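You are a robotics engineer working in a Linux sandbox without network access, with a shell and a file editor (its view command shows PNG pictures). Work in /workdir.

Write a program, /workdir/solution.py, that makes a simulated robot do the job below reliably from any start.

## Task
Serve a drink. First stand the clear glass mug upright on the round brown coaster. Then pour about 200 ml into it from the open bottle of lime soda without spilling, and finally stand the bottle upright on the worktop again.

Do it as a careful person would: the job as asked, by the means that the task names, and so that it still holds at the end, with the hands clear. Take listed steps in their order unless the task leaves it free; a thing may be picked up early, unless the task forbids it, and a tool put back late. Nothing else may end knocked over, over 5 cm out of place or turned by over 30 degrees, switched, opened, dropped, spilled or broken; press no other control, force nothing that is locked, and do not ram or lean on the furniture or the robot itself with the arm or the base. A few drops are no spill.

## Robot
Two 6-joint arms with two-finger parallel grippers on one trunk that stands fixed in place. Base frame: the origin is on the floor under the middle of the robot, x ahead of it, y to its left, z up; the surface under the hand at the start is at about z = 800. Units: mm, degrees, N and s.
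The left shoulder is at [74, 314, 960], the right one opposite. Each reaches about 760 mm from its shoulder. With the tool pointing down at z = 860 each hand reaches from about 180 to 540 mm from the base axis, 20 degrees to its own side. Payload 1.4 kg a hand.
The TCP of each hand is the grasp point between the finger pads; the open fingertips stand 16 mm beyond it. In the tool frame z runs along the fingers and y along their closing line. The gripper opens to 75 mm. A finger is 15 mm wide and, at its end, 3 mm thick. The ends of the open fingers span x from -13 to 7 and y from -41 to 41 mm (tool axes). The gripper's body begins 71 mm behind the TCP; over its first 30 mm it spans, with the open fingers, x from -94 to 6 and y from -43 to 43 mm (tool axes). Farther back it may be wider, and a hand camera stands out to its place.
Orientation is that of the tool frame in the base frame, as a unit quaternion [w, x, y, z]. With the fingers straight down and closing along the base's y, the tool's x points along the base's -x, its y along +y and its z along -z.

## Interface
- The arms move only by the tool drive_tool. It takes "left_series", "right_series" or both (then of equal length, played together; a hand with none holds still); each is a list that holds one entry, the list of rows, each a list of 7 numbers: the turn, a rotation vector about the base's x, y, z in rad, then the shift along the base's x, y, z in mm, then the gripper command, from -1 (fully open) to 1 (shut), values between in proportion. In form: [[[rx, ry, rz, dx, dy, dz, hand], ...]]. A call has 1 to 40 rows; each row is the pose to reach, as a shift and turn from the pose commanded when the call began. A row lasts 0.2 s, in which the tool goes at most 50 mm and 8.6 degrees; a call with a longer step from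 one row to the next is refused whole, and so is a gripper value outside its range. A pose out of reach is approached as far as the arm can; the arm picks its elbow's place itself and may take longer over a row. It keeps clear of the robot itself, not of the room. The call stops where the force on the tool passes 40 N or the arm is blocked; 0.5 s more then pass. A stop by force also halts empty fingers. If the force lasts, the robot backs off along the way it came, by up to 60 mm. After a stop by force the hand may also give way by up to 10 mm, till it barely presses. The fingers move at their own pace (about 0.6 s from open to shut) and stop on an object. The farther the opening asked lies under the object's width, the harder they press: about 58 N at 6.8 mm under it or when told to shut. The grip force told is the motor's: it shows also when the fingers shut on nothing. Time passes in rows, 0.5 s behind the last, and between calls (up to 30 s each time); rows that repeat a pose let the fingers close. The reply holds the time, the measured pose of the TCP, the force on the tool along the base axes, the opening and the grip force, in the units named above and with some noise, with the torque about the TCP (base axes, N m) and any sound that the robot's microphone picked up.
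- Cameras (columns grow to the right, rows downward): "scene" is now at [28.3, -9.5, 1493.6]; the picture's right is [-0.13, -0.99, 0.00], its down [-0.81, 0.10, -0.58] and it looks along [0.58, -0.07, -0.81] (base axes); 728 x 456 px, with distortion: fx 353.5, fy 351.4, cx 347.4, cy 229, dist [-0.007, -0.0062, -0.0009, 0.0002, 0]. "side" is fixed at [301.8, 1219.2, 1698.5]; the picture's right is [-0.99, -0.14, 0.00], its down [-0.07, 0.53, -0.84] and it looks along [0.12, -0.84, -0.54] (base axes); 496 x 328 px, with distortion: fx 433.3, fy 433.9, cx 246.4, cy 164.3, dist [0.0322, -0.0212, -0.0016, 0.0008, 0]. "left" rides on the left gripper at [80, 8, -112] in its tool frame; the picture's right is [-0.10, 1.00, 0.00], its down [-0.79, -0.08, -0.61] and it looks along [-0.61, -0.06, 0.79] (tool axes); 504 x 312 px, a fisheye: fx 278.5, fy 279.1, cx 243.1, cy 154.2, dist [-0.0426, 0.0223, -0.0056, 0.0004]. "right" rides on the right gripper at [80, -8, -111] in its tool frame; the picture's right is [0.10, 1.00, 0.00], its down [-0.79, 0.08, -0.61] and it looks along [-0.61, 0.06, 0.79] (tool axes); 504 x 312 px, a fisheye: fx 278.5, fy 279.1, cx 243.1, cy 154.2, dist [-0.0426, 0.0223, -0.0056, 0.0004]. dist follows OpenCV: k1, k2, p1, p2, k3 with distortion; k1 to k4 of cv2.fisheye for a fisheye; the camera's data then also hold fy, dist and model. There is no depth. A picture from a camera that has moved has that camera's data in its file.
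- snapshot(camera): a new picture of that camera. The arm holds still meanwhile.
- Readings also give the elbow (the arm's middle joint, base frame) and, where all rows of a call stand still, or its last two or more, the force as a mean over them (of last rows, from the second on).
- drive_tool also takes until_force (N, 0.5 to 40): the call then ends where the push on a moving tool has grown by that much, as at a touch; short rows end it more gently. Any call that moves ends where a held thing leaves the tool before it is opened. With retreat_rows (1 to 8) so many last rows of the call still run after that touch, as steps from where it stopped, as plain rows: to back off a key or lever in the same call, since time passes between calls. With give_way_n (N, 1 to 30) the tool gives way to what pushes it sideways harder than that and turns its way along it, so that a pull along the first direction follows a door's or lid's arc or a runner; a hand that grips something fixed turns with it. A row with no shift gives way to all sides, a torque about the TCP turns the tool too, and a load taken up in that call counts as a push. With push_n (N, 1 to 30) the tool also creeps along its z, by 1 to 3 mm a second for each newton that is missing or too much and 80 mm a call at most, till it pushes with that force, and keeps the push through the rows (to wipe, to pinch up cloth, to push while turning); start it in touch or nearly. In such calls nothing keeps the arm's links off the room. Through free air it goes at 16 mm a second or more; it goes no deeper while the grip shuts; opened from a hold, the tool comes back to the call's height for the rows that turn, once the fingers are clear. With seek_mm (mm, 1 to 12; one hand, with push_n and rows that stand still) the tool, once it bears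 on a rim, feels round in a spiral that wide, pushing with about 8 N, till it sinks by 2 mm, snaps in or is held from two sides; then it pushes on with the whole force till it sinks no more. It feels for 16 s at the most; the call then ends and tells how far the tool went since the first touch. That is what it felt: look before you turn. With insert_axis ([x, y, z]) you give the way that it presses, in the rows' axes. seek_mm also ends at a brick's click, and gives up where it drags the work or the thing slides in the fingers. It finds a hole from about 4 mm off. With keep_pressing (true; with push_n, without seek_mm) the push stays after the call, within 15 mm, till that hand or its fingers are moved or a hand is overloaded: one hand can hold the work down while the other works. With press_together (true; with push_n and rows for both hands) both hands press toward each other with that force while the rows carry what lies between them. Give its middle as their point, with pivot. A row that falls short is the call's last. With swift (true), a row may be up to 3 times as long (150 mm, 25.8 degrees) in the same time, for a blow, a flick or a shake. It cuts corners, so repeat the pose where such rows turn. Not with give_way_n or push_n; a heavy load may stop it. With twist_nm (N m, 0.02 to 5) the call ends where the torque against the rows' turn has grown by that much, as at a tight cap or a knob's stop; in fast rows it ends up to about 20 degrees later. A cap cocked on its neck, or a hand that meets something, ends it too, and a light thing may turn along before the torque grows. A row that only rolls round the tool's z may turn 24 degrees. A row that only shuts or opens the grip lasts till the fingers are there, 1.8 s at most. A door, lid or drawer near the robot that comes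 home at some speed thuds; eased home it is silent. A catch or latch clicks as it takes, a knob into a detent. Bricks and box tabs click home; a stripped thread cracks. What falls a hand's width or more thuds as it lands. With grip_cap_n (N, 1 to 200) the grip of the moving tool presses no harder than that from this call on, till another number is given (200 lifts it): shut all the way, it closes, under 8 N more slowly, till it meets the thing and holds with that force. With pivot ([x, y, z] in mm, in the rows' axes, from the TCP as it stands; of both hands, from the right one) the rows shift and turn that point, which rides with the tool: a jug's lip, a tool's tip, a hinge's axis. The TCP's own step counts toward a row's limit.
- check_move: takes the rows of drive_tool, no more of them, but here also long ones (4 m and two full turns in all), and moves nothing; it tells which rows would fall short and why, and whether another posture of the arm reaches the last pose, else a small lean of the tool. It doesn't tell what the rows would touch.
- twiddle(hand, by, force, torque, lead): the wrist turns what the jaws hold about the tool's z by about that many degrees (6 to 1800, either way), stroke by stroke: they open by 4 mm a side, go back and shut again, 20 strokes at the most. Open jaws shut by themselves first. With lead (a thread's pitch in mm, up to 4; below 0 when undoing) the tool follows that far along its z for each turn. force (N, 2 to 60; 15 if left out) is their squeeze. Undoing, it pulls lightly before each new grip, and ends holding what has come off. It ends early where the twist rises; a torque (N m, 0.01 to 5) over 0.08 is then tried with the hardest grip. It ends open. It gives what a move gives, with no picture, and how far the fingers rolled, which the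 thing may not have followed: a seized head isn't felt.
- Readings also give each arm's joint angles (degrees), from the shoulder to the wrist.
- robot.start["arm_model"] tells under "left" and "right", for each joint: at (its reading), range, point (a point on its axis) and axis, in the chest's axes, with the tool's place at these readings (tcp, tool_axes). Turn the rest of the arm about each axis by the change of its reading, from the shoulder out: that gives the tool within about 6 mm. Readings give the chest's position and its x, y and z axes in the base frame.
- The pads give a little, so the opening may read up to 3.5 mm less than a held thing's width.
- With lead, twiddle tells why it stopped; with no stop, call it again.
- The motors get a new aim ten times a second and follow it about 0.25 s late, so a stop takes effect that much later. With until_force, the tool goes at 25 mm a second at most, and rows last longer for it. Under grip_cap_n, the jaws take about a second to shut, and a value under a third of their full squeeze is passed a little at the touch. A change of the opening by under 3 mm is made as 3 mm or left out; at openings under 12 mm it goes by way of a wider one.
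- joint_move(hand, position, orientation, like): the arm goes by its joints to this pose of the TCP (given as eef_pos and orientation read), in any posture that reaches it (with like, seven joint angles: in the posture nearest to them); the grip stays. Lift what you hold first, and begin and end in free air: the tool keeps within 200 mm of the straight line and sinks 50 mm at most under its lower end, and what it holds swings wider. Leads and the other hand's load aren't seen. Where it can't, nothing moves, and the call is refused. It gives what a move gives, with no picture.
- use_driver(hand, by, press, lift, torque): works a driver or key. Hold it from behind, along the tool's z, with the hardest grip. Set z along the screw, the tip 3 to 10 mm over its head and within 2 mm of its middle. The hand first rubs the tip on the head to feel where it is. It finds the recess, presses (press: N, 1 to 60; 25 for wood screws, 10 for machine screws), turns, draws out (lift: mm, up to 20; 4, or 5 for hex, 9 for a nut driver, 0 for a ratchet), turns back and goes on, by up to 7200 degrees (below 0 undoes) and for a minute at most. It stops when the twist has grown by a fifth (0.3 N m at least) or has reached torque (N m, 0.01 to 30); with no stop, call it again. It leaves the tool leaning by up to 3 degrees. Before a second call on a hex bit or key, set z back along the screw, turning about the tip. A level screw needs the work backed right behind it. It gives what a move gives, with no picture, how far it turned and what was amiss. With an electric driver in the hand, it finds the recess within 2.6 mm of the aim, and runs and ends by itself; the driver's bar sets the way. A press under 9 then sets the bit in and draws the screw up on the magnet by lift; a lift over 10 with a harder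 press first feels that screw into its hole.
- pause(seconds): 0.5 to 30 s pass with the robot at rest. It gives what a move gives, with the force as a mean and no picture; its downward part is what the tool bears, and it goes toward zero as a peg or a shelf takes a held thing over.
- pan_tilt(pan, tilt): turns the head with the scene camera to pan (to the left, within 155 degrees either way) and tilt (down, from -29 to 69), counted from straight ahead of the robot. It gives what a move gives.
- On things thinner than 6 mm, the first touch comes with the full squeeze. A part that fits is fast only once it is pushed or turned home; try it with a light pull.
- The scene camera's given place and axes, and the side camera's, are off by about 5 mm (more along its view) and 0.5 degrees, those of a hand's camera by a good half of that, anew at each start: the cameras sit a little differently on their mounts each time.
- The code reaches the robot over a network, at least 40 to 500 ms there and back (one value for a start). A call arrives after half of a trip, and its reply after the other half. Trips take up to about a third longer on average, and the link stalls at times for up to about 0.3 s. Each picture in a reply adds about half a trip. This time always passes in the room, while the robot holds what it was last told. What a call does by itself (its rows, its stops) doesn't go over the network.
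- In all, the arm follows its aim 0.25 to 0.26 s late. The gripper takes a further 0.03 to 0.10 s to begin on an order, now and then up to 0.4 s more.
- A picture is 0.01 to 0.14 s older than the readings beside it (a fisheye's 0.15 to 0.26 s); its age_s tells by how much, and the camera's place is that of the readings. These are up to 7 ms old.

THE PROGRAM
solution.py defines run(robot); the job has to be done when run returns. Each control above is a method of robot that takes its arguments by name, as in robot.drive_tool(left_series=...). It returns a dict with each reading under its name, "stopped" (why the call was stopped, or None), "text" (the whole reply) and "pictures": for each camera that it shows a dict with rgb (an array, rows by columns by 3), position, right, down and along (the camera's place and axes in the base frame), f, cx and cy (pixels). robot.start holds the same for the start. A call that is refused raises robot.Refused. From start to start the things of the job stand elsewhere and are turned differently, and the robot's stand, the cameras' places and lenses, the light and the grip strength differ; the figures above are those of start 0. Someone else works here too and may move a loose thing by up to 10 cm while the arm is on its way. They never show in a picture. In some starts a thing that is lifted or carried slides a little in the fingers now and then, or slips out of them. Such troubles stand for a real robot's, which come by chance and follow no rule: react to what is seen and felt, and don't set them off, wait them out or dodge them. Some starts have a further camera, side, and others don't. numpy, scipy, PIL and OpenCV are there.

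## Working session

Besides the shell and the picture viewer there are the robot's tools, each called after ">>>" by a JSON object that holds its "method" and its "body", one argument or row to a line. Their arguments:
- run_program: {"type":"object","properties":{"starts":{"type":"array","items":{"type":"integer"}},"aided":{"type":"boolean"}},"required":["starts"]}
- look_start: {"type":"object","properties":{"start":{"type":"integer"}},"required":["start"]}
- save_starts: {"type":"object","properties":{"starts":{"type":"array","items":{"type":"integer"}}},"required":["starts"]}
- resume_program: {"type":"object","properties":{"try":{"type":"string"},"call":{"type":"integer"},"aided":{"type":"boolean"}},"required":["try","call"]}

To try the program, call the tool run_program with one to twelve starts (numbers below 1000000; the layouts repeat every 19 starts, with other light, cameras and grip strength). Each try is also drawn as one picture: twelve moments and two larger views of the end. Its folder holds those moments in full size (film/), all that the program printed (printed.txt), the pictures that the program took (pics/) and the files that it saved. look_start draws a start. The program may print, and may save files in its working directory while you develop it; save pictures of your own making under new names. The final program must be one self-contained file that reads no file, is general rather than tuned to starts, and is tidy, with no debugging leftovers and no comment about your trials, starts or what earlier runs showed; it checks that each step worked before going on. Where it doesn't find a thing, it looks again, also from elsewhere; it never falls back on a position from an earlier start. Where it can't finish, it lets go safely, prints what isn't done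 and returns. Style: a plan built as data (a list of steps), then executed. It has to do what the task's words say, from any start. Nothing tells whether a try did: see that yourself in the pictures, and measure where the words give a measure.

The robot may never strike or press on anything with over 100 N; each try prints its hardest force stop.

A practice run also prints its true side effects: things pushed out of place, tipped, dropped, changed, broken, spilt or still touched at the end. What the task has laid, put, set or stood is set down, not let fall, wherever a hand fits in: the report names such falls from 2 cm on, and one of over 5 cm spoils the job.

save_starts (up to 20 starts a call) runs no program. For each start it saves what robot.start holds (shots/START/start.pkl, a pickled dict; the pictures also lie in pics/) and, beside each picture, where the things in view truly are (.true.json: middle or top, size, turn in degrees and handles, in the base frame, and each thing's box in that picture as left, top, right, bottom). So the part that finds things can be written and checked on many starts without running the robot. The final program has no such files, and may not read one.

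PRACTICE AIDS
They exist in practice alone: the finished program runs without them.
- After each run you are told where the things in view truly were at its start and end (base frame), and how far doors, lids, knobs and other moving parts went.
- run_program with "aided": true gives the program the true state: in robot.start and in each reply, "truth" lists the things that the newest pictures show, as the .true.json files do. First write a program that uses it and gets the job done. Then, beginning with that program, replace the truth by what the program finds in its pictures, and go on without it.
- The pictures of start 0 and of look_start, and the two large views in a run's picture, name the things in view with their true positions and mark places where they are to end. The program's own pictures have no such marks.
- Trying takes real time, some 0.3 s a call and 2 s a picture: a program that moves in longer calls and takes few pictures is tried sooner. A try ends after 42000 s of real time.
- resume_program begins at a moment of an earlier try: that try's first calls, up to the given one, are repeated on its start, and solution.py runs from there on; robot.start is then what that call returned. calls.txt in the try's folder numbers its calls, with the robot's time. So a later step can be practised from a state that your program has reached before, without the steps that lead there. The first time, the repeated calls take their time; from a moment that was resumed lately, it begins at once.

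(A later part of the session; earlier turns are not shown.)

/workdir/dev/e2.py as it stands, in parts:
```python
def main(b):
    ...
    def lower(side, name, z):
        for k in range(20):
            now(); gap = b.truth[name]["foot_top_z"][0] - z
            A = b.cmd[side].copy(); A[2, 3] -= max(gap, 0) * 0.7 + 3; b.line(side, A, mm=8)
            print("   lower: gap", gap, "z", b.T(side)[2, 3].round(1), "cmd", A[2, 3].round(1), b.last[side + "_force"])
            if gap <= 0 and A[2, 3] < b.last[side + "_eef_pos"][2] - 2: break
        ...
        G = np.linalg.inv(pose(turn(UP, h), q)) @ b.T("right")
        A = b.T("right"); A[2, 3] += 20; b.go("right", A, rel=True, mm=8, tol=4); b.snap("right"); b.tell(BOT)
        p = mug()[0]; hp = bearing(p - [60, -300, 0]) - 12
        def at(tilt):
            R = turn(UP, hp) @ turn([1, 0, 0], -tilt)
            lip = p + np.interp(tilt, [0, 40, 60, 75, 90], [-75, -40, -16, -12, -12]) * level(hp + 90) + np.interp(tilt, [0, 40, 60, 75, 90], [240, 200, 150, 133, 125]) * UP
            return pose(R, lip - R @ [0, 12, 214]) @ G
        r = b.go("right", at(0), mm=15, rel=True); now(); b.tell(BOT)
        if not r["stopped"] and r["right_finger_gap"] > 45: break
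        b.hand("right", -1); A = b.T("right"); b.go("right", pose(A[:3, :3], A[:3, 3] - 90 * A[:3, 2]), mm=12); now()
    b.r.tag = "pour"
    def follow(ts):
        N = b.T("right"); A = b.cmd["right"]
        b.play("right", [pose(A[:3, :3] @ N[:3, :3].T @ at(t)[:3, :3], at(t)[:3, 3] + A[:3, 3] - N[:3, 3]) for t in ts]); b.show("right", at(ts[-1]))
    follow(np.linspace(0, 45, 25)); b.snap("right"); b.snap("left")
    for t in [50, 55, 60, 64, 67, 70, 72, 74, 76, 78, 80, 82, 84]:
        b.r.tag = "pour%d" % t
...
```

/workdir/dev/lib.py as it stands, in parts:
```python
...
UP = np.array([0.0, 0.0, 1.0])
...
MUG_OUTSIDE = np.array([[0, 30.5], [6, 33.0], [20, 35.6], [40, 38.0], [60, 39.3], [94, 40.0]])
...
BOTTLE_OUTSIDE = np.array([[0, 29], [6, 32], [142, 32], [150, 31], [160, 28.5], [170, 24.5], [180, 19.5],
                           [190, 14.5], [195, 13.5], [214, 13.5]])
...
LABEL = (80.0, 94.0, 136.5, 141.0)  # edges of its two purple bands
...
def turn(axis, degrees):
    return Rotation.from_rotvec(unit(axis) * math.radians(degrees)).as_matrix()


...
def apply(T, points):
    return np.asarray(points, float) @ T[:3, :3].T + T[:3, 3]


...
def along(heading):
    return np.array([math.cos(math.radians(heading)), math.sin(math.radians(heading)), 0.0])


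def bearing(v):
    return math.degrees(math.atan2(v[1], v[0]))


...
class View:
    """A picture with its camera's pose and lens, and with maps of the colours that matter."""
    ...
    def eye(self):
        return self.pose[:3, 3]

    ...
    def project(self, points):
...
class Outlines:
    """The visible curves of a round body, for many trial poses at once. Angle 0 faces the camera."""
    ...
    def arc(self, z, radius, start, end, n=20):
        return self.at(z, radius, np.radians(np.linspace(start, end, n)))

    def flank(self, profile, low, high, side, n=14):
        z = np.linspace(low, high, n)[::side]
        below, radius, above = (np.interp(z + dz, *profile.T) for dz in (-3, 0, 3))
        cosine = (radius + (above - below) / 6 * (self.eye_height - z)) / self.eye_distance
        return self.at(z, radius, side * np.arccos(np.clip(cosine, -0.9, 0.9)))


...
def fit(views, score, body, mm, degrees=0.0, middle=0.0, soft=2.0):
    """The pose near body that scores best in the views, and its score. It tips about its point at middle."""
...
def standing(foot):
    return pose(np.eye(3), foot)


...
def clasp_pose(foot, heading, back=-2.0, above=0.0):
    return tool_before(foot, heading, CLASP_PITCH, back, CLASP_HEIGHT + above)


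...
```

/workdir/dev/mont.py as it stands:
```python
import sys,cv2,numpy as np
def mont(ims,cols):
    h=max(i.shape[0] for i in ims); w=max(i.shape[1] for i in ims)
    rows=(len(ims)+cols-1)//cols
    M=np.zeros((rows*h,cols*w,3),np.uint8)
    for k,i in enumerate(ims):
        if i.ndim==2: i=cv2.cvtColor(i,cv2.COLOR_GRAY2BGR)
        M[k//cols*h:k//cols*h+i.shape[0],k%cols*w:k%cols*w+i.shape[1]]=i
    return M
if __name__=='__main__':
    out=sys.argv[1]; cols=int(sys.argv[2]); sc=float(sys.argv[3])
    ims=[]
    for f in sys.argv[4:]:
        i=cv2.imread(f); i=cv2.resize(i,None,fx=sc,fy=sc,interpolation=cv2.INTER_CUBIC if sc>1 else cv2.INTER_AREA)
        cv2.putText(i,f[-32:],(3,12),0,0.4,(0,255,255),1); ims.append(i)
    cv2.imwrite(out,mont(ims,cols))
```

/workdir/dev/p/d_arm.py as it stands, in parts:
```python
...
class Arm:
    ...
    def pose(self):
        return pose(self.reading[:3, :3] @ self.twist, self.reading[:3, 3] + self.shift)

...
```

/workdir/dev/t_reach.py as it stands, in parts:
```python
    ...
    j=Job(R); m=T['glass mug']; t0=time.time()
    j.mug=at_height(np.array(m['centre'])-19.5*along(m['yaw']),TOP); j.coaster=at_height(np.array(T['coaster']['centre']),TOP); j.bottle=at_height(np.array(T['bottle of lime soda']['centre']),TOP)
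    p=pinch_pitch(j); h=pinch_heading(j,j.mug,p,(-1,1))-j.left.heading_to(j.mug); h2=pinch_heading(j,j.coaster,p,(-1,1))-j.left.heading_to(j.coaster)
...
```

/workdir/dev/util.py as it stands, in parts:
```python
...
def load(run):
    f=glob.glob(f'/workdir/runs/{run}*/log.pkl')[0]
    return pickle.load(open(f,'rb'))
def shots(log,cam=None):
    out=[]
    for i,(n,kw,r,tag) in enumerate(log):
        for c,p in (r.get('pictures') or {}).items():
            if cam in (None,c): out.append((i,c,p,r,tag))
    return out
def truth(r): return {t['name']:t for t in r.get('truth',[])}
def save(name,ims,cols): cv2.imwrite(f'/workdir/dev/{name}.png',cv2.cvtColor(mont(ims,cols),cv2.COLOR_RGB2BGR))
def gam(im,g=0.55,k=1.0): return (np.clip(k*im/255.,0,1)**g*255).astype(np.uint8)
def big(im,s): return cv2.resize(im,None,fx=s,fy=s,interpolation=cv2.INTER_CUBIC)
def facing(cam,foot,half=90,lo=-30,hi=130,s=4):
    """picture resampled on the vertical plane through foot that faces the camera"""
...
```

```bash
cd /workdir; cat runs/006_start1/printed.txt; cut -c1-150 runs/006_start1/notes.txt | grep -v "right err" | head -70
```

```text
  1     0 L1 == clear the view
  2     2 L2 left err [0.1 -0.8 -2.0] [-0.2 -0.0 -0.4] trim [0.0 0.0 0.0 0.0 0.0 0.0]
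  3     5 L2 left err [1.2 0.4 -0.8] [-0.1 0.1 -0.4] trim [0.0 0.0 0.0 0.0 0.0 0.0]
  5     8 L1 == find the mug, the coaster and the bottle
  7    10 L1 coaster [540.8 84.7 800.0] 0.86
  7    10 L1 bottle [429.8 -180.5 800.0] 0.41
  7    10 L1 mug [515.0 306.5 800.0] 0.90
  8    12 L1 == reach for the mug
  9    14 L2 room 67 option 1
  9    14 L2 room 77 option 1
 10    17 L2 left err [-0.6 -0.3 0.8] [-0.2 -0.3 -0.0] trim [0.0 0.0 0.0 0.0 0.0 0.0]
 11    17 L1 align 0.65 23231 True
 11    17 L1 left twist [-1.3 -0.7 -2.0] shift [-10.4 2.6 3.3]
 11    17 L1 mug [510.4 300.2 800.0] 0.89
 11    17 L2 room 30 option 1
 12    20 L2 left err [0.1 -0.3 -0.7] [-0.0 0.3 -0.3] trim [0.0 0.0 0.0 0.0 0.0 0.0]
 13    20 L1 align 0.64 9696 True
 13    20 L1 left twist [-1.0 -0.5 -2.0] shift [-10.3 3.6 3.0]
 13    20 L1 mug [563.2 299.9 800.0] 0.51
 13    20 L2 room 67 option 1
 13    20 L2 room 61 option 1
 14    23 L2 left err [-2.3 -0.3 0.6] [-0.1 0.1 -0.0] trim [0.0 0.0 0.0 0.0 0.0 0.0]
 15    23 L1 align 0.65 20659 True
 15    23 L1 left twist [-1.3 -0.7 -1.8] shift [-10.4 0.7 2.4]
 15    23 L1 mug [591.6 296.3 800.0] 0.69
 15    23 L2 room 67 option 1
 15    23 L2 room 77 option 1
 16    25 L2 left err [-1.5 -0.0 1.5] [-0.1 -0.2 -0.0] trim [0.0 0.0 0.0 0.0 0.0 0.0]
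 17    25 L1 align 0.68 19600 True
 17    25 L1 left twist [-1.3 -0.7 -1.7] shift [-11.2 0.3 2.1]
 17    25 L1 mug [587.3 297.2 800.0] 0.87
 17    25 L2 room 30 option 1
 18    28 L2 left err [0.0 0.7 -1.8] [-0.1 0.1 0.1] trim [0.0 0.0 0.0 0.0 0.0 0.0]
 19    28 L1 align 0.55 9458 True
 19    28 L1 left twist [-0.7 -0.7 -2.0] shift [-8.9 -1.2 -0.2]
 19    28 L1 mug [583.5 298.1 800.0] 0.70
 19    28 L1 handle 60.00 (np.float64(48.0), np.float32(0.58569205)) (np.float64(60.0), np.float32(0.65474117))
 20    31 L2 left err [-0.6 -0.6 1.8] [-0.1 0.0 -0.3] trim [0.0 0.0 0.0 0.0 0.0 0.0]
 21    31 L1 last look [1.3 -3.6 -0.3] 0.60
 21    31 L1 == pick up the mug
 22    33 L2 left err [0.2 -0.5 3.9] [-0.1 -0.1 -0.3] trim [0.0 0.0 0.0 0.0 0.0 0.0]
 23    34 L2 left err [0.5 0.4 -0.7] [0.2 -0.3 0.1] trim [0.0 0.2 0.3 -0.5 0.2 0.1]
 25    39 L1 gap 6.10
 26    41 L2 left err [0.3 -0.1 -4.7] [0.1 0.3 0.0] trim [0.0 0.0 0.0 0.0 0.0 0.0]
 27    42 L2 left err [0.2 -0.2 -0.4] [0.1 0.1 0.0] trim [-0.0 -0.4 -0.1 0.3 -0.1 -0.0]
 27    42 L1 == stand the mug on the coaster
 27    42 L2 room 67 option 1
 27    42 L2 room 28 option 1
 28    47 L2 left err [-0.5 -0.4 8.0] [-0.7 -0.6 -0.2] trim [-0.0 -0.4 -0.1 0.3 -0.1 -0.0]
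 29    47 L1 align 0.56 8831 True
 29    47 L1 left twist [-1.6 -0.5 -1.9] shift [-11.6 0.5 2.4]
 30    47 L1 coaster [542.0 82.9 800.0] 0.66
 31    49 L2 left err [3.4 -2.6 3.1] [-0.7 -0.5 -0.2] trim [-0.2 0.7 -0.6 -0.1 -0.6 -0.1]
 32    50 L2 left err [0.2 -0.3 -2.8] [-0.1 0.1 -0.3] trim [-0.2 0.5 0.0 0.1 -0.3 -0.2]
 33    52 L2 left err [-0.3 0.2 -2.9] [0.1 0.2 -0.1] trim [-0.1 0.3 -0.1 0.4 0.0 -0.0]
 34    55 L2 left err [0.9 -1.6 9.2] [-0.4 -0.7 -0.1] trim [-0.1 0.3 -0.1 0.4 0.0 -0.0]
 35    56 L2 left err [-1.9 -0.3 2.7] [0.0 -0.0 -0.2] trim [0.0 0.0 0.0 0.0 0.0 0.0]
 37    62 L2 left err [-1.7 -0.5 -6.1] [0.3 0.7 -0.1] trim [0.0 0.0 0.0 0.0 0.0 0.0]
 37    62 L1 == look at the mug on the coaster
 37    62 L2 room 27 option 2
 38    64 L2 left err [1.2 0.6 -2.0] [0.2 0.1 0.2] trim [0.0 0.0 0.0 0.0 0.0 0.0]
 39    64 L1 align 0.64 10650 True
 39    64 L1 left twist [-1.5 -0.1 -1.3] shift [-10.3 -1.5 1.7]
 39    64 L1 coaster [541.8 82.9 800.0] 0.56
 39    64 L1 mug [533.4 85.2 806.0] 0.64
 39    64 L1 == reach for the bottle
 40    67 L2 room 26 option 4
 40    67 L2 room 84 option 1
 42    71 L1 align 0.71 11573 True
 42    71 L1 right twist [-2.3 3.5 5.2] shift [-3.3 2.6 -12.1]
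```

View /workdir/runs/006_start1/film.png

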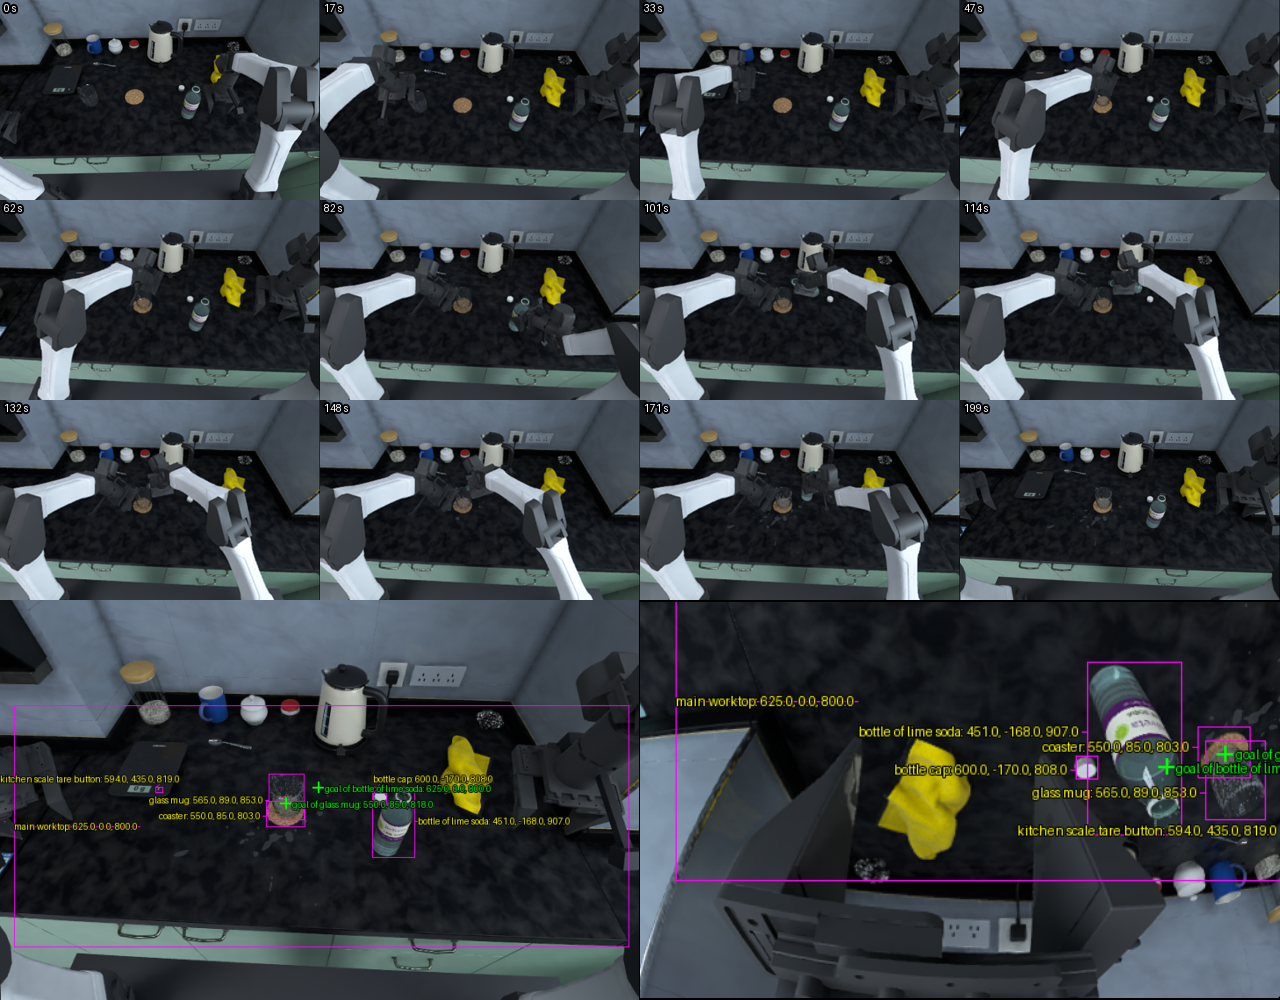

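```bash
cd /workdir/dev; cut -c1-150 ../runs/006_start1/notes.txt | sed -n '72,200p' | grep -v " err " ; cat > v1.py <<'E'
from util import *; from lib import *
run=sys.argv[1]; log=load(run); poses=pickle.load(open(glob.glob(f'/workdir/runs/{run}*/poses.pkl')[0],'rb'))
S=[s for s in shots(log,'left') if s[4]=='pour']
ims=[]; t=0; clock=[]
for e in log: t=e[2].get('clock',t); clock.append(t)
for i,c,p,r,tag in S[int(sys.argv[2]):int(sys.argv[3])]:
    b=truth(r).get('bottle of lime soda',{})
    im=big(gam(p['rgb'][::-1,::-1],0.7)[70:300,170:350],1.7).copy(); cv2.putText(im,f"{i} t={clock[i]:.0f} tilt {b.get('tilt')}",(5,15),0,0.5,(255,255,0)); ims.append(im)
save('m1',ims,6)
E
python v1.py 006 6 30
```

```text
 42    71 L1 align 0.71 11573 True
 42    71 L1 right twist [-2.3 3.5 5.2] shift [-3.3 2.6 -12.1]
 42    71 L1 bottle [429.3 -178.2 800.0] 0.94
 44    76 L1 bottle seen off [-10.3 0.3 6.3] [-0.8 0.3] 0.85
 46    78 L1 bottle seen off [2.0 3.6 2.8] [-2.0 -1.9] 0.81
 48    79 L1 bottle seen off [-0.6 -0.3 -0.3] [-1.3 -1.1] 0.79
 48    79 L1 == pick up the bottle
 52    86 L1 gap 58.90
 55    89 L1 == bring the bottle to the mug
 55    89 L1 pour plan 55 [142.0 139.1 125.9 111.4 82.8 55.1 47.0 39.8 32.7 27.0 20.7 16.0 16.0]
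 55    89 L2 room 28 option 1
 59   101 L1 == pour
 60   101 L1 align 0.53 8750 True
 60   101 L1 right twist [-5.0 2.3 3.7] shift [-6.3 -6.9 -22.8]
 66   107 L1 align 0.54 7797 True
 66   107 L1 right twist [-4.9 2.3 3.3] shift [-9.5 -3.1 -26.2]
 78   117 L1 align 0.37 13008 True
 78   117 L1 right twist [-5.4 1.1 1.8] shift [-7.2 -7.1 -23.3]
124   158 L1 align 0.30 13190 True
124   158 L1 right twist [-5.1 0.2 0.0] shift [-5.2 -6.9 -22.4]
129   164 L1 == stand the bottle on the worktop
137   187 L1 == draw the hands clear
```

View /workdir/dev/m1.png

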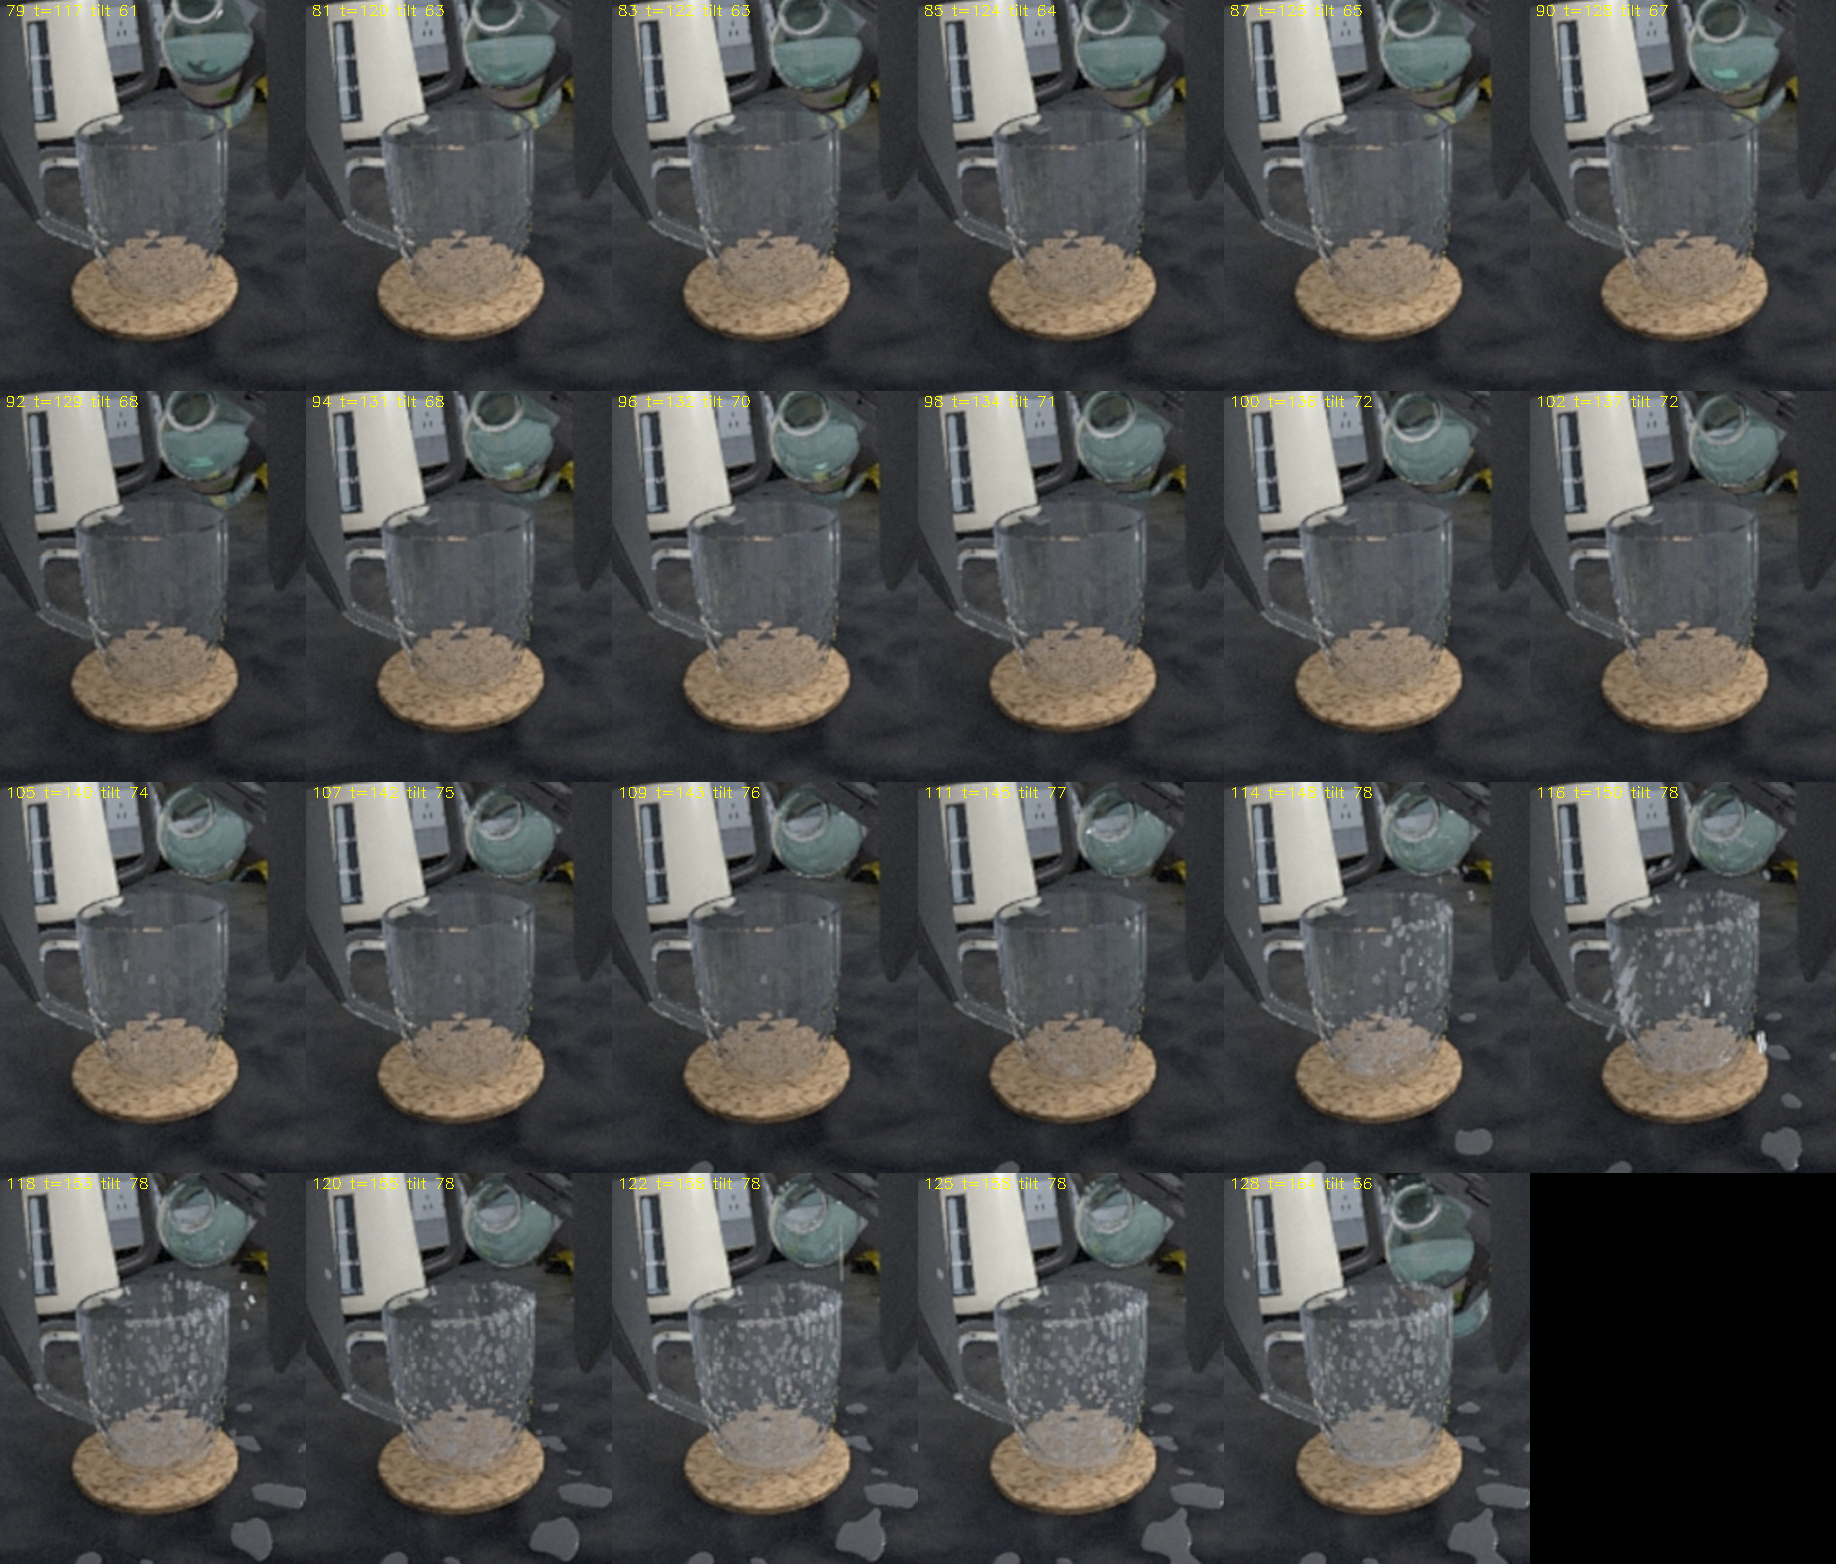

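```bash
cd /workdir/dev; python - <<'E'
from util import *; from lib import *
log=load('006')
ims=[]
for i,c,p,r,tag in shots(log):
    t=truth(r).get('bottle of lime soda',{})
    if c=='right' and i>44 or c=='scene' and i>70:
        print(i,c,tag,t.get('centre'),t.get('tilt'),t.get('foot_top_z'),[log[k][2]['right_finger_gap'] for k in range(i,0,-1) if 'right_finger_gap' in log[k][2]][0])
        if i in (45,65): continue
        im=gam(p['rgb'][::-1,::-1] if c!='scene' else big(p['rgb'][110:266,230:482],2),0.6).copy(); cv2.putText(im,f'{i} {c}',(5,15),0,0.5,(255,255,0)); ims.append(im)
save('m1',ims,3)
ims=[]
for i in (110,113,115,117,119,121,122,124,125,111,114,116,118,120):
    if 'left' in (log[i][2].get('pictures') or {}):
        im=big(gam(log[i][2]['pictures']['left']['rgb'][::-1,::-1],0.6)[60:180,230:340],4).copy(); cv2.putText(im,f'{i}',(5,15),0,0.5,(255,255,0)); ims.append(im)
save('m2',ims,4)
E
```

```text
45 right reach for the bottle [435.0, -179.0, 907.0] 0 [800.0, 1014.0] 74.9
47 right reach for the bottle [435.0, -179.0, 907.0] 0 [800.0, 1014.0] 74.9
49 right pick up the bottle [435.0, -179.0, 907.0] 0 [800.0, 1014.0] 74.9
52 right pick up the bottle [435.0, -179.0, 907.0] 0 [800.0, 1014.0] 58.9
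54 right pick up the bottle [435.0, -178.0, 933.0] 0 [826.0, 1040.0] 58.9
57 right bring the bottle to the mug [596.0, -48.0, 930.0] 2 [822.0, 1039.0] 58.9
59 right pour [576.0, -26.0, 924.0] 41 [819.0, 1028.0] 58.6
65 right pour [585.0, -19.0, 914.0] 42 [811.0, 1018.0] 58.6
77 right pour [593.0, -34.0, 922.0] 61 [839.0, 1004.0] 58.6
78 scene pour [593.0, -34.0, 921.0] 61 [839.0, 1004.0] 58.6
123 right pour [594.0, -32.0, 928.0] 78 [871.0, 986.0] 58.6
124 scene pour [594.0, -32.0, 928.0] 78 [871.0, 986.0] 58.6
132 right stand the bottle on the worktop [433.0, -180.0, 930.0] 10 [817.0, 1043.0] 58.2
```

View /workdir/dev/m1.png

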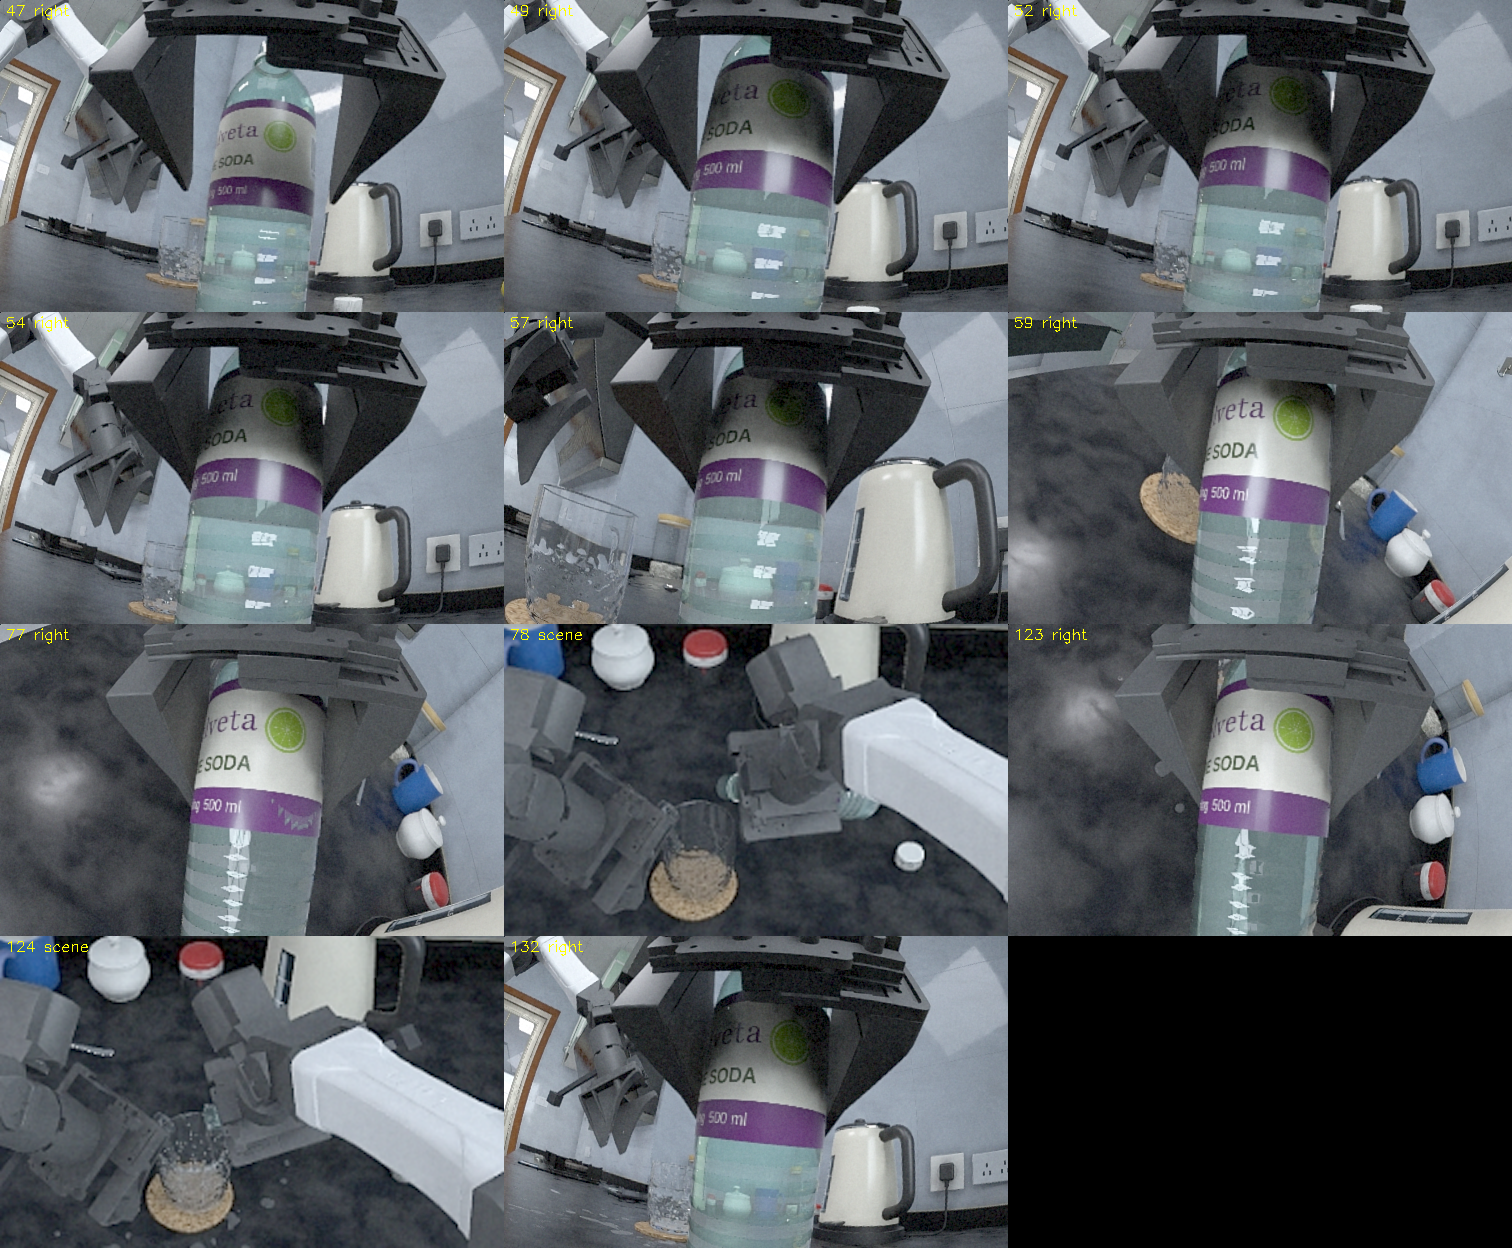

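View /workdir/dev/m2.png

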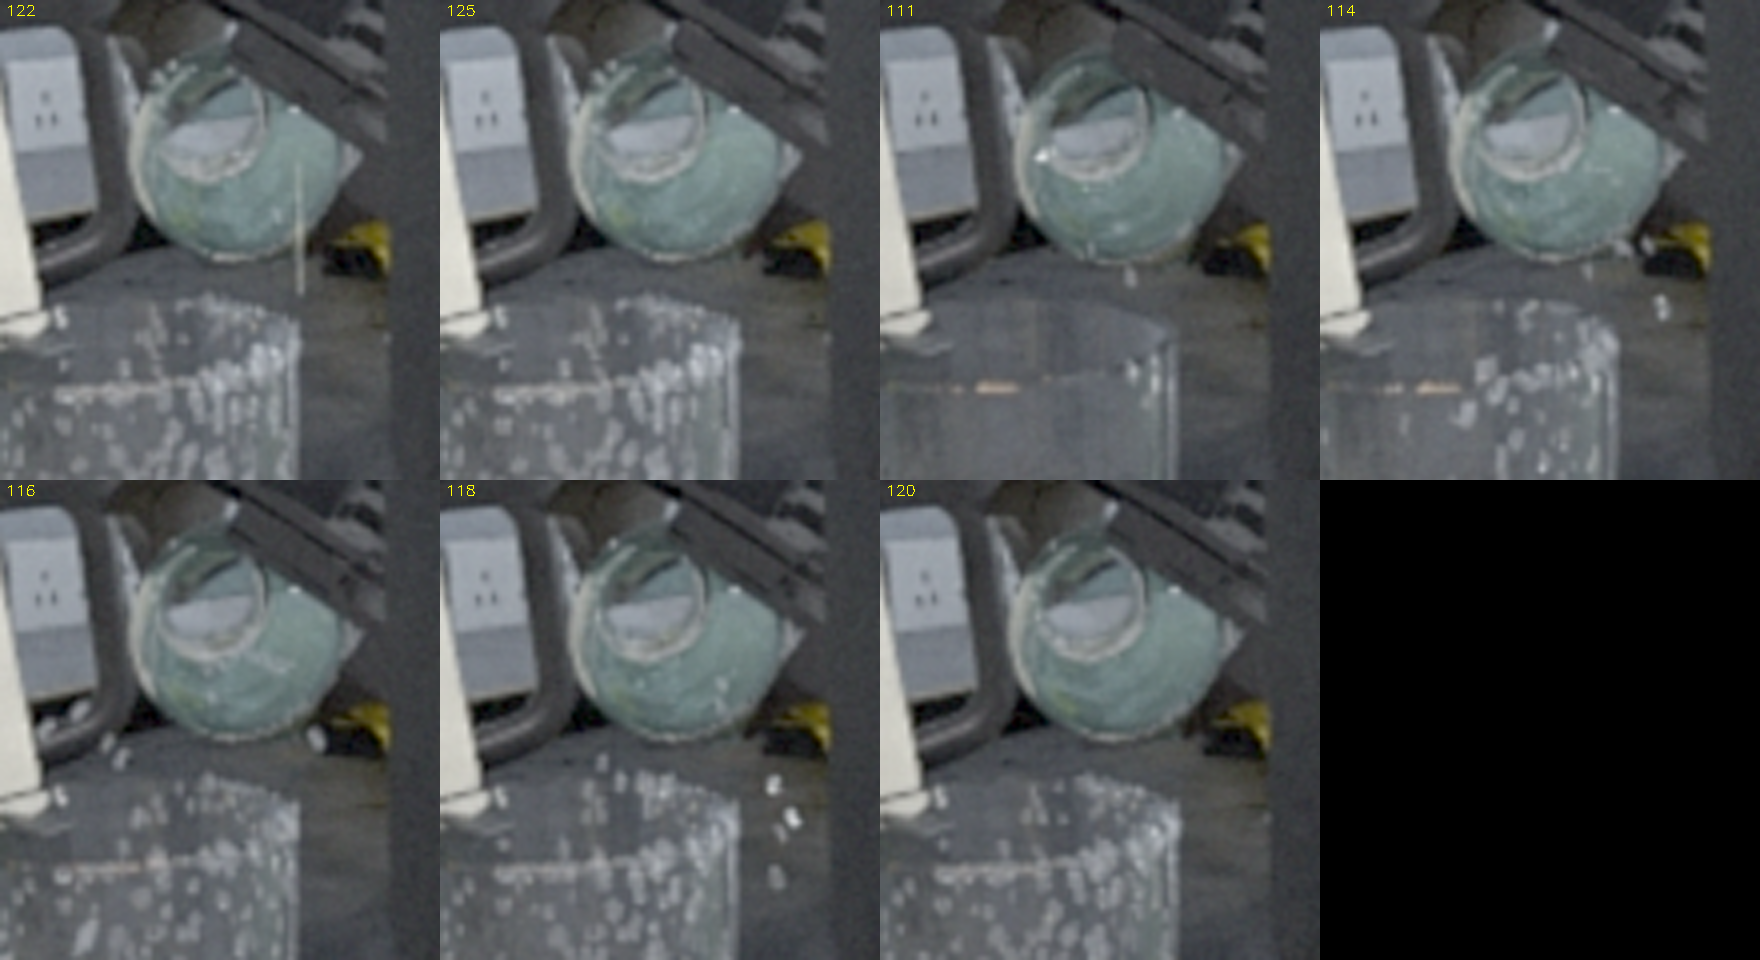

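```bash
cd /workdir/dev; cat >> util.py <<'E'
def posesof(run): return pickle.load(open(glob.glob(f'/workdir/runs/{run}*/poses.pkl')[0],'rb'))
def lastreading(log,i):
    return next(log[k][2] for k in range(i,-1,-1) if 'right_finger_gap' in log[k][2])
def toolpose(r,side):
    from scipy.spatial.transform import Rotation
    w,x,y,z=r[side+'_orientation']; T=np.eye(4); T[:3,:3]=Rotation.from_quat([x,y,z,w]).as_matrix(); T[:3,3]=r[side+'_eef_pos']; return T
def draw(v,curves,box=None,s=3,g=0.6,cols=((255,0,0),(0,255,0),(0,200,255))):
    H,W=v.grey.shape; x0,y0,x1,y1=box or (0,0,W,H)
    im=big(gam(v.rgb0[y0:y1,x0:x1],g),s).copy()
    for k,c in enumerate(curves):
        for p in v.project(np.vstack([a.reshape(-1,3) for a in c])): cv2.circle(im,(int(round((p[0]-x0+.5)*s-.5)),int(round((p[1]-y0+.5)*s-.5))),1,cols[k%3],-1)
    return im[::-1,::-1].copy() if v.fisheye else im
def view(log,poses,i):
    from lib import View
    p=list(log[i][2]['pictures'].values())[0]; v=View(p); v.rgb0=p['rgb']
    if i in poses: v.pose=poses[i]
    return v
E
cat > a2.py <<'E'
from util import *; from lib import *
log=load('006'); P=posesof('006'); st=log[0][2]
mount=np.linalg.inv(toolpose(st,'right'))@View(st['pictures']['right']).pose
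held0=np.linalg.inv(clasp_pose(np.zeros(3),0))
def curves(v,B):
    s=Outlines(v,B[None,:3,3],B[:3,2])
    return [s.arc(z,32.2,-70,70) for z in LABEL]+[s.flank(BOTTLE_OUTSIDE,5,212,k,40) for k in(1,-1)]+[s.arc(196,15.5,0,360,30),s.arc(214,13,0,360,30)]
ims=[]
for i in (49,52,54,57,59,65,77,123,132):
    v=view(log,P,i); H=v.pose@np.linalg.inv(mount); t=truth(log[i][2])['bottle of lime soda']
    B,sc=fit([v],bottle_score,H@held0,3,4,100,soft=4); G=np.linalg.inv(H)@B
    print(i,'%.2f'%sc,'grip pt',apply(G,98*UP),'axis',np.degrees(np.arcsin(G[1:3,2])),'| centre err',apply(B,107*UP)-t['centre'],'tilt %.1f'%np.degrees(np.arccos(B[2,2])),t['tilt'],'dir %.0f'%bearing(B[:3,2]))
    if i in(52,59,123): ims.append(draw(v,[curves(v,B)],(130,0,370,312),2))
    if i in(59,65,77,123):
        w=view(log,P,i+2); ims.append(draw(w,[curves(w,B)],(130,60,370,312),2))
save('m1',ims,4)
E
python a2.py
```

```text
49 0.68 grip pt [ 2.7  -0.98 -1.59] axis [ -1.31 -17.25] | centre err [-5.56  0.39 -0.03] tilt 1.9 0 dir -117
52 0.49 grip pt [-4.75  0.78  4.37] axis [ -1.27 -21.65] | centre err [-0.07  6.21  4.59] tilt 6.2 0 dir -130
54 0.49 grip pt [-5.06  0.44  3.98] axis [ -2.21 -22.24] | centre err [0.98 4.88 7.31] tilt 7.1 0 dir -126
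57 0.48 grip pt [-2.99  0.66  3.48] axis [ -0.61 -19.43] | centre err [-1.04  8.38  8.48] tilt 4.0 2 dir -137
59 0.44 grip pt [-1.49  0.81  3.1 ] axis [ -1.38 -27.47] | centre err [-8.12  8.29 -3.29] tilt 40.3 41 dir 126
65 0.47 grip pt [-2.11  0.88  3.84] axis [ -1.05 -27.77] | centre err [-8.73 10.53 -4.01] tilt 41.3 42 dir 125
77 0.48 grip pt [0.88 0.5  0.41] axis [ -1.95 -27.44] | centre err [-9.22  5.84 -4.26] tilt 60.1 61 dir 122
123 0.48 grip pt [-0.29  0.54  0.99] axis [ -2.08 -28.28] | centre err [-8.75  4.77 -4.27] tilt 75.9 78 dir 122
132 0.49 grip pt [ 3.22  0.91 -1.24] axis [ -0.88 -25.72] | centre err [-4.04 -0.14  1.37] tilt 9.5 10 dir -135
```

View /workdir/dev/m1.png

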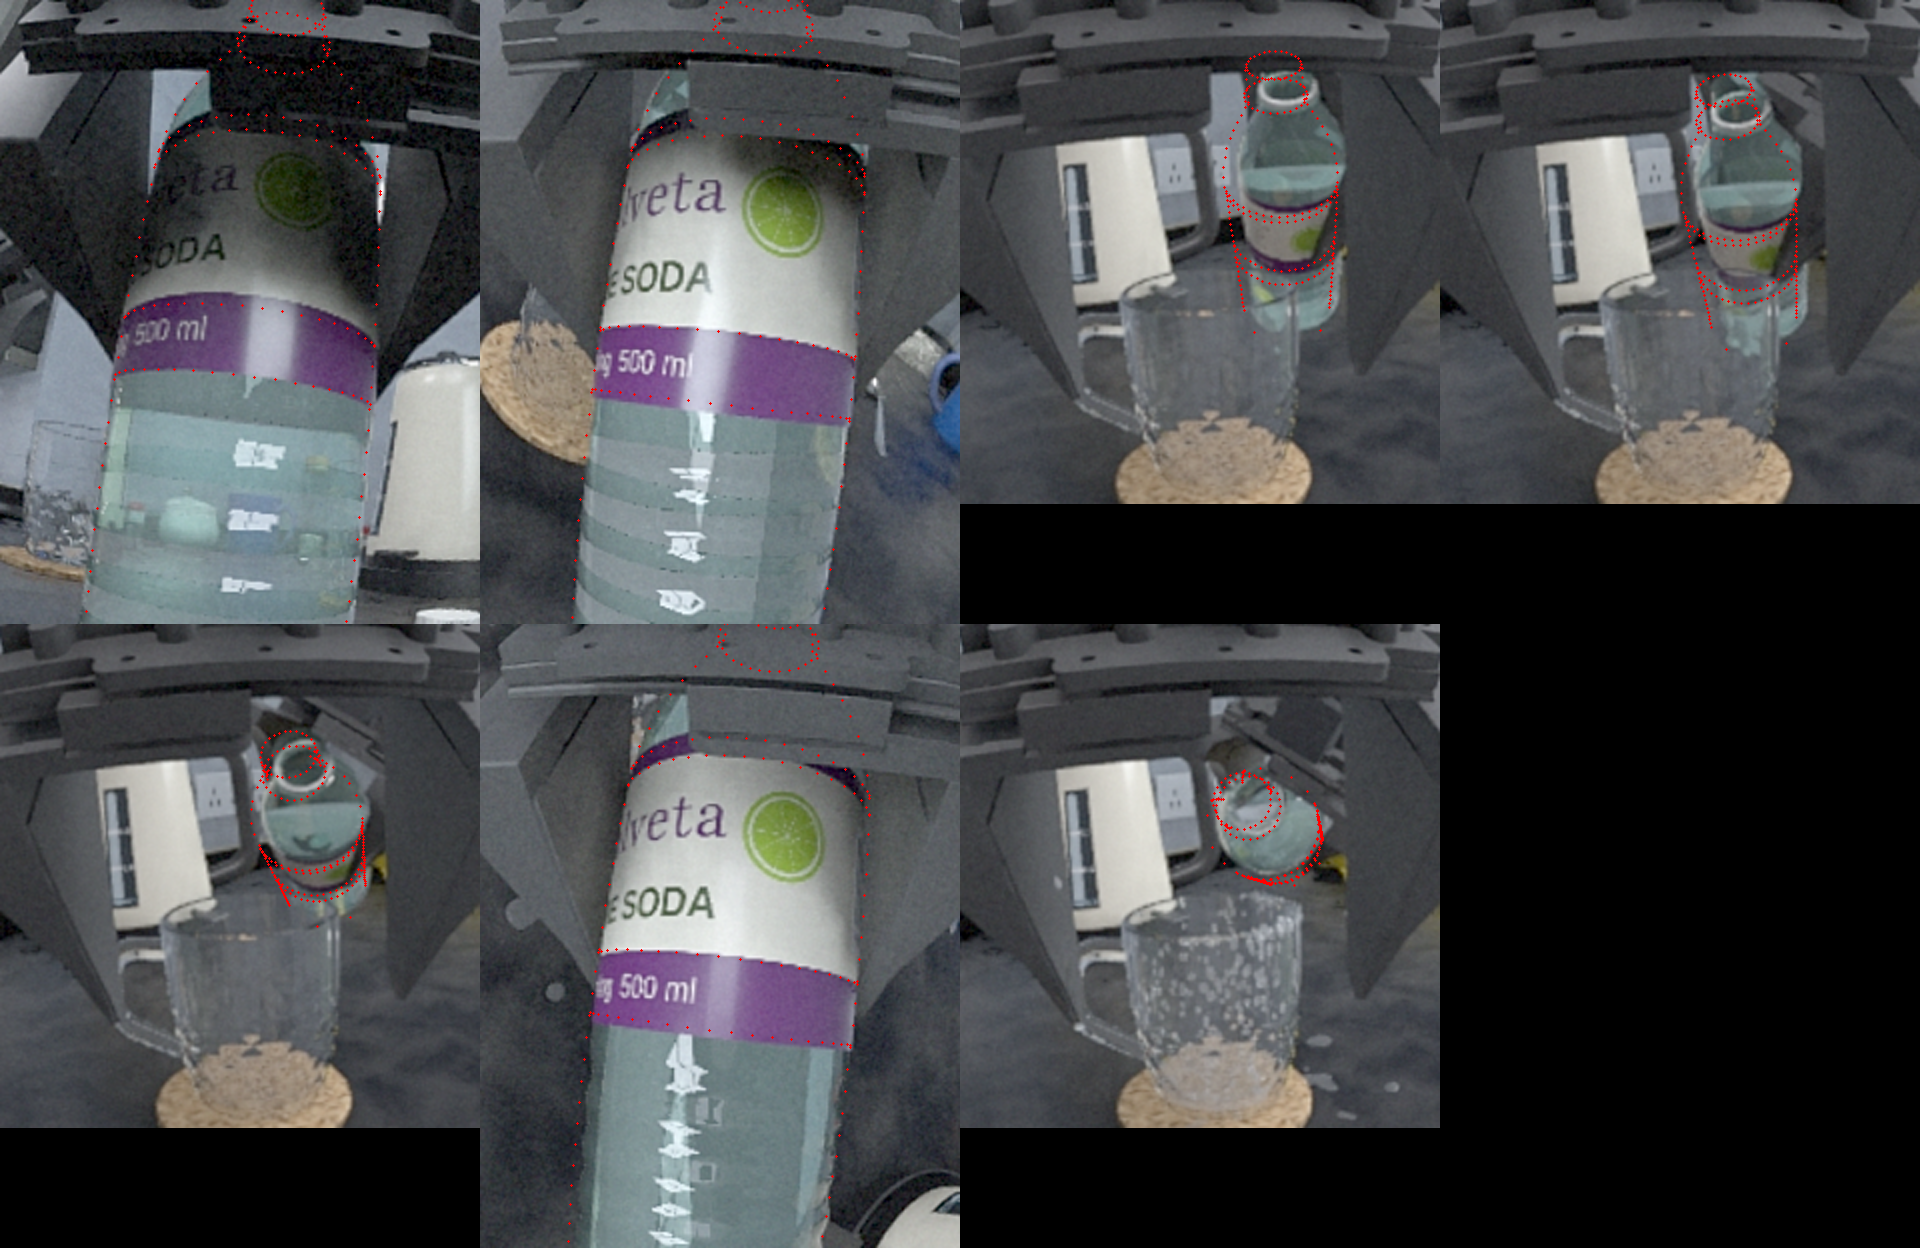

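```bash
cd /workdir/dev; cat > a3.py <<'E'
from util import *; from lib import *
log=load('006'); P=posesof('006')
ims=[]
for i in (10,16,18,38):
    v=view(log,P,i); t=truth(log[i][2])['glass mug']; v.rgb=v.rgb0
    foot=np.array([*t['centre'][:2],t['foot_top_z'][0]])-19.5*along(t['yaw'])+[-9,-1,0]
    B,sc=fit([v],mug_score,standing(foot),(3,3,3)); B2,sc2=fit([v],mug_score,standing(foot),(3,3,0)); h=bearing(foot-v.eye)
    Rr=turn(UP,-h)
    print(i,foot,'free',Rr@(B[:3,3]-foot),'%.2f'%sc,'fixed',Rr@(B2[:3,3]-foot),'%.2f'%sc2,'eye',Rr@(v.eye-foot))
    if i==10: continue
    im,to=facing(v,foot,70,-30,125,3.5); im=gam(im,0.6,1.6).copy()
    s=Outlines(v,foot[None],UP)
    for c in [s.flank(MUG_OUTSIDE,2,94,k,12) for k in (1,-1)]+[s.arc(94,40,0,360,24),s.arc(2,31.5,-90,90,10)]+([s.arc(0,50,-90,90,10),s.arc(-6,50,-90,90,10)] if i==38 else []):
        for p in to(c[0]): cv2.circle(im,(int(p[0]),int(p[1])),1,(255,0,0),-1)
    ims.append(im)
save('m1',ims,3)
E
python a3.py
```

```text
10 [511.96 300.29 800.  ] free [-1.36 -0.1  -0.12] 0.89 fixed [-1.5 -0.1  0. ] 0.89 eye [-220.14   -0.    244.57]
16 [590.1  296.83 800.  ] free [-3.11  0.34  0.28] 0.87 fixed [-2.78  0.29  0.  ] 0.87 eye [-211.74   -0.    243.34]
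18 [590.1  296.83 800.  ] free [-4.2   0.65 -2.1 ] 0.70 fixed [-6.68  0.95  0.  ] 0.70 eye [-219.52   -0.    155.27]
38 [541.28  75.21 806.  ] free [-3.36  4.75  0.37] 0.48 fixed [-12.86   1.63   0.  ] 0.52 eye [-247.05   -0.    157.14]
```

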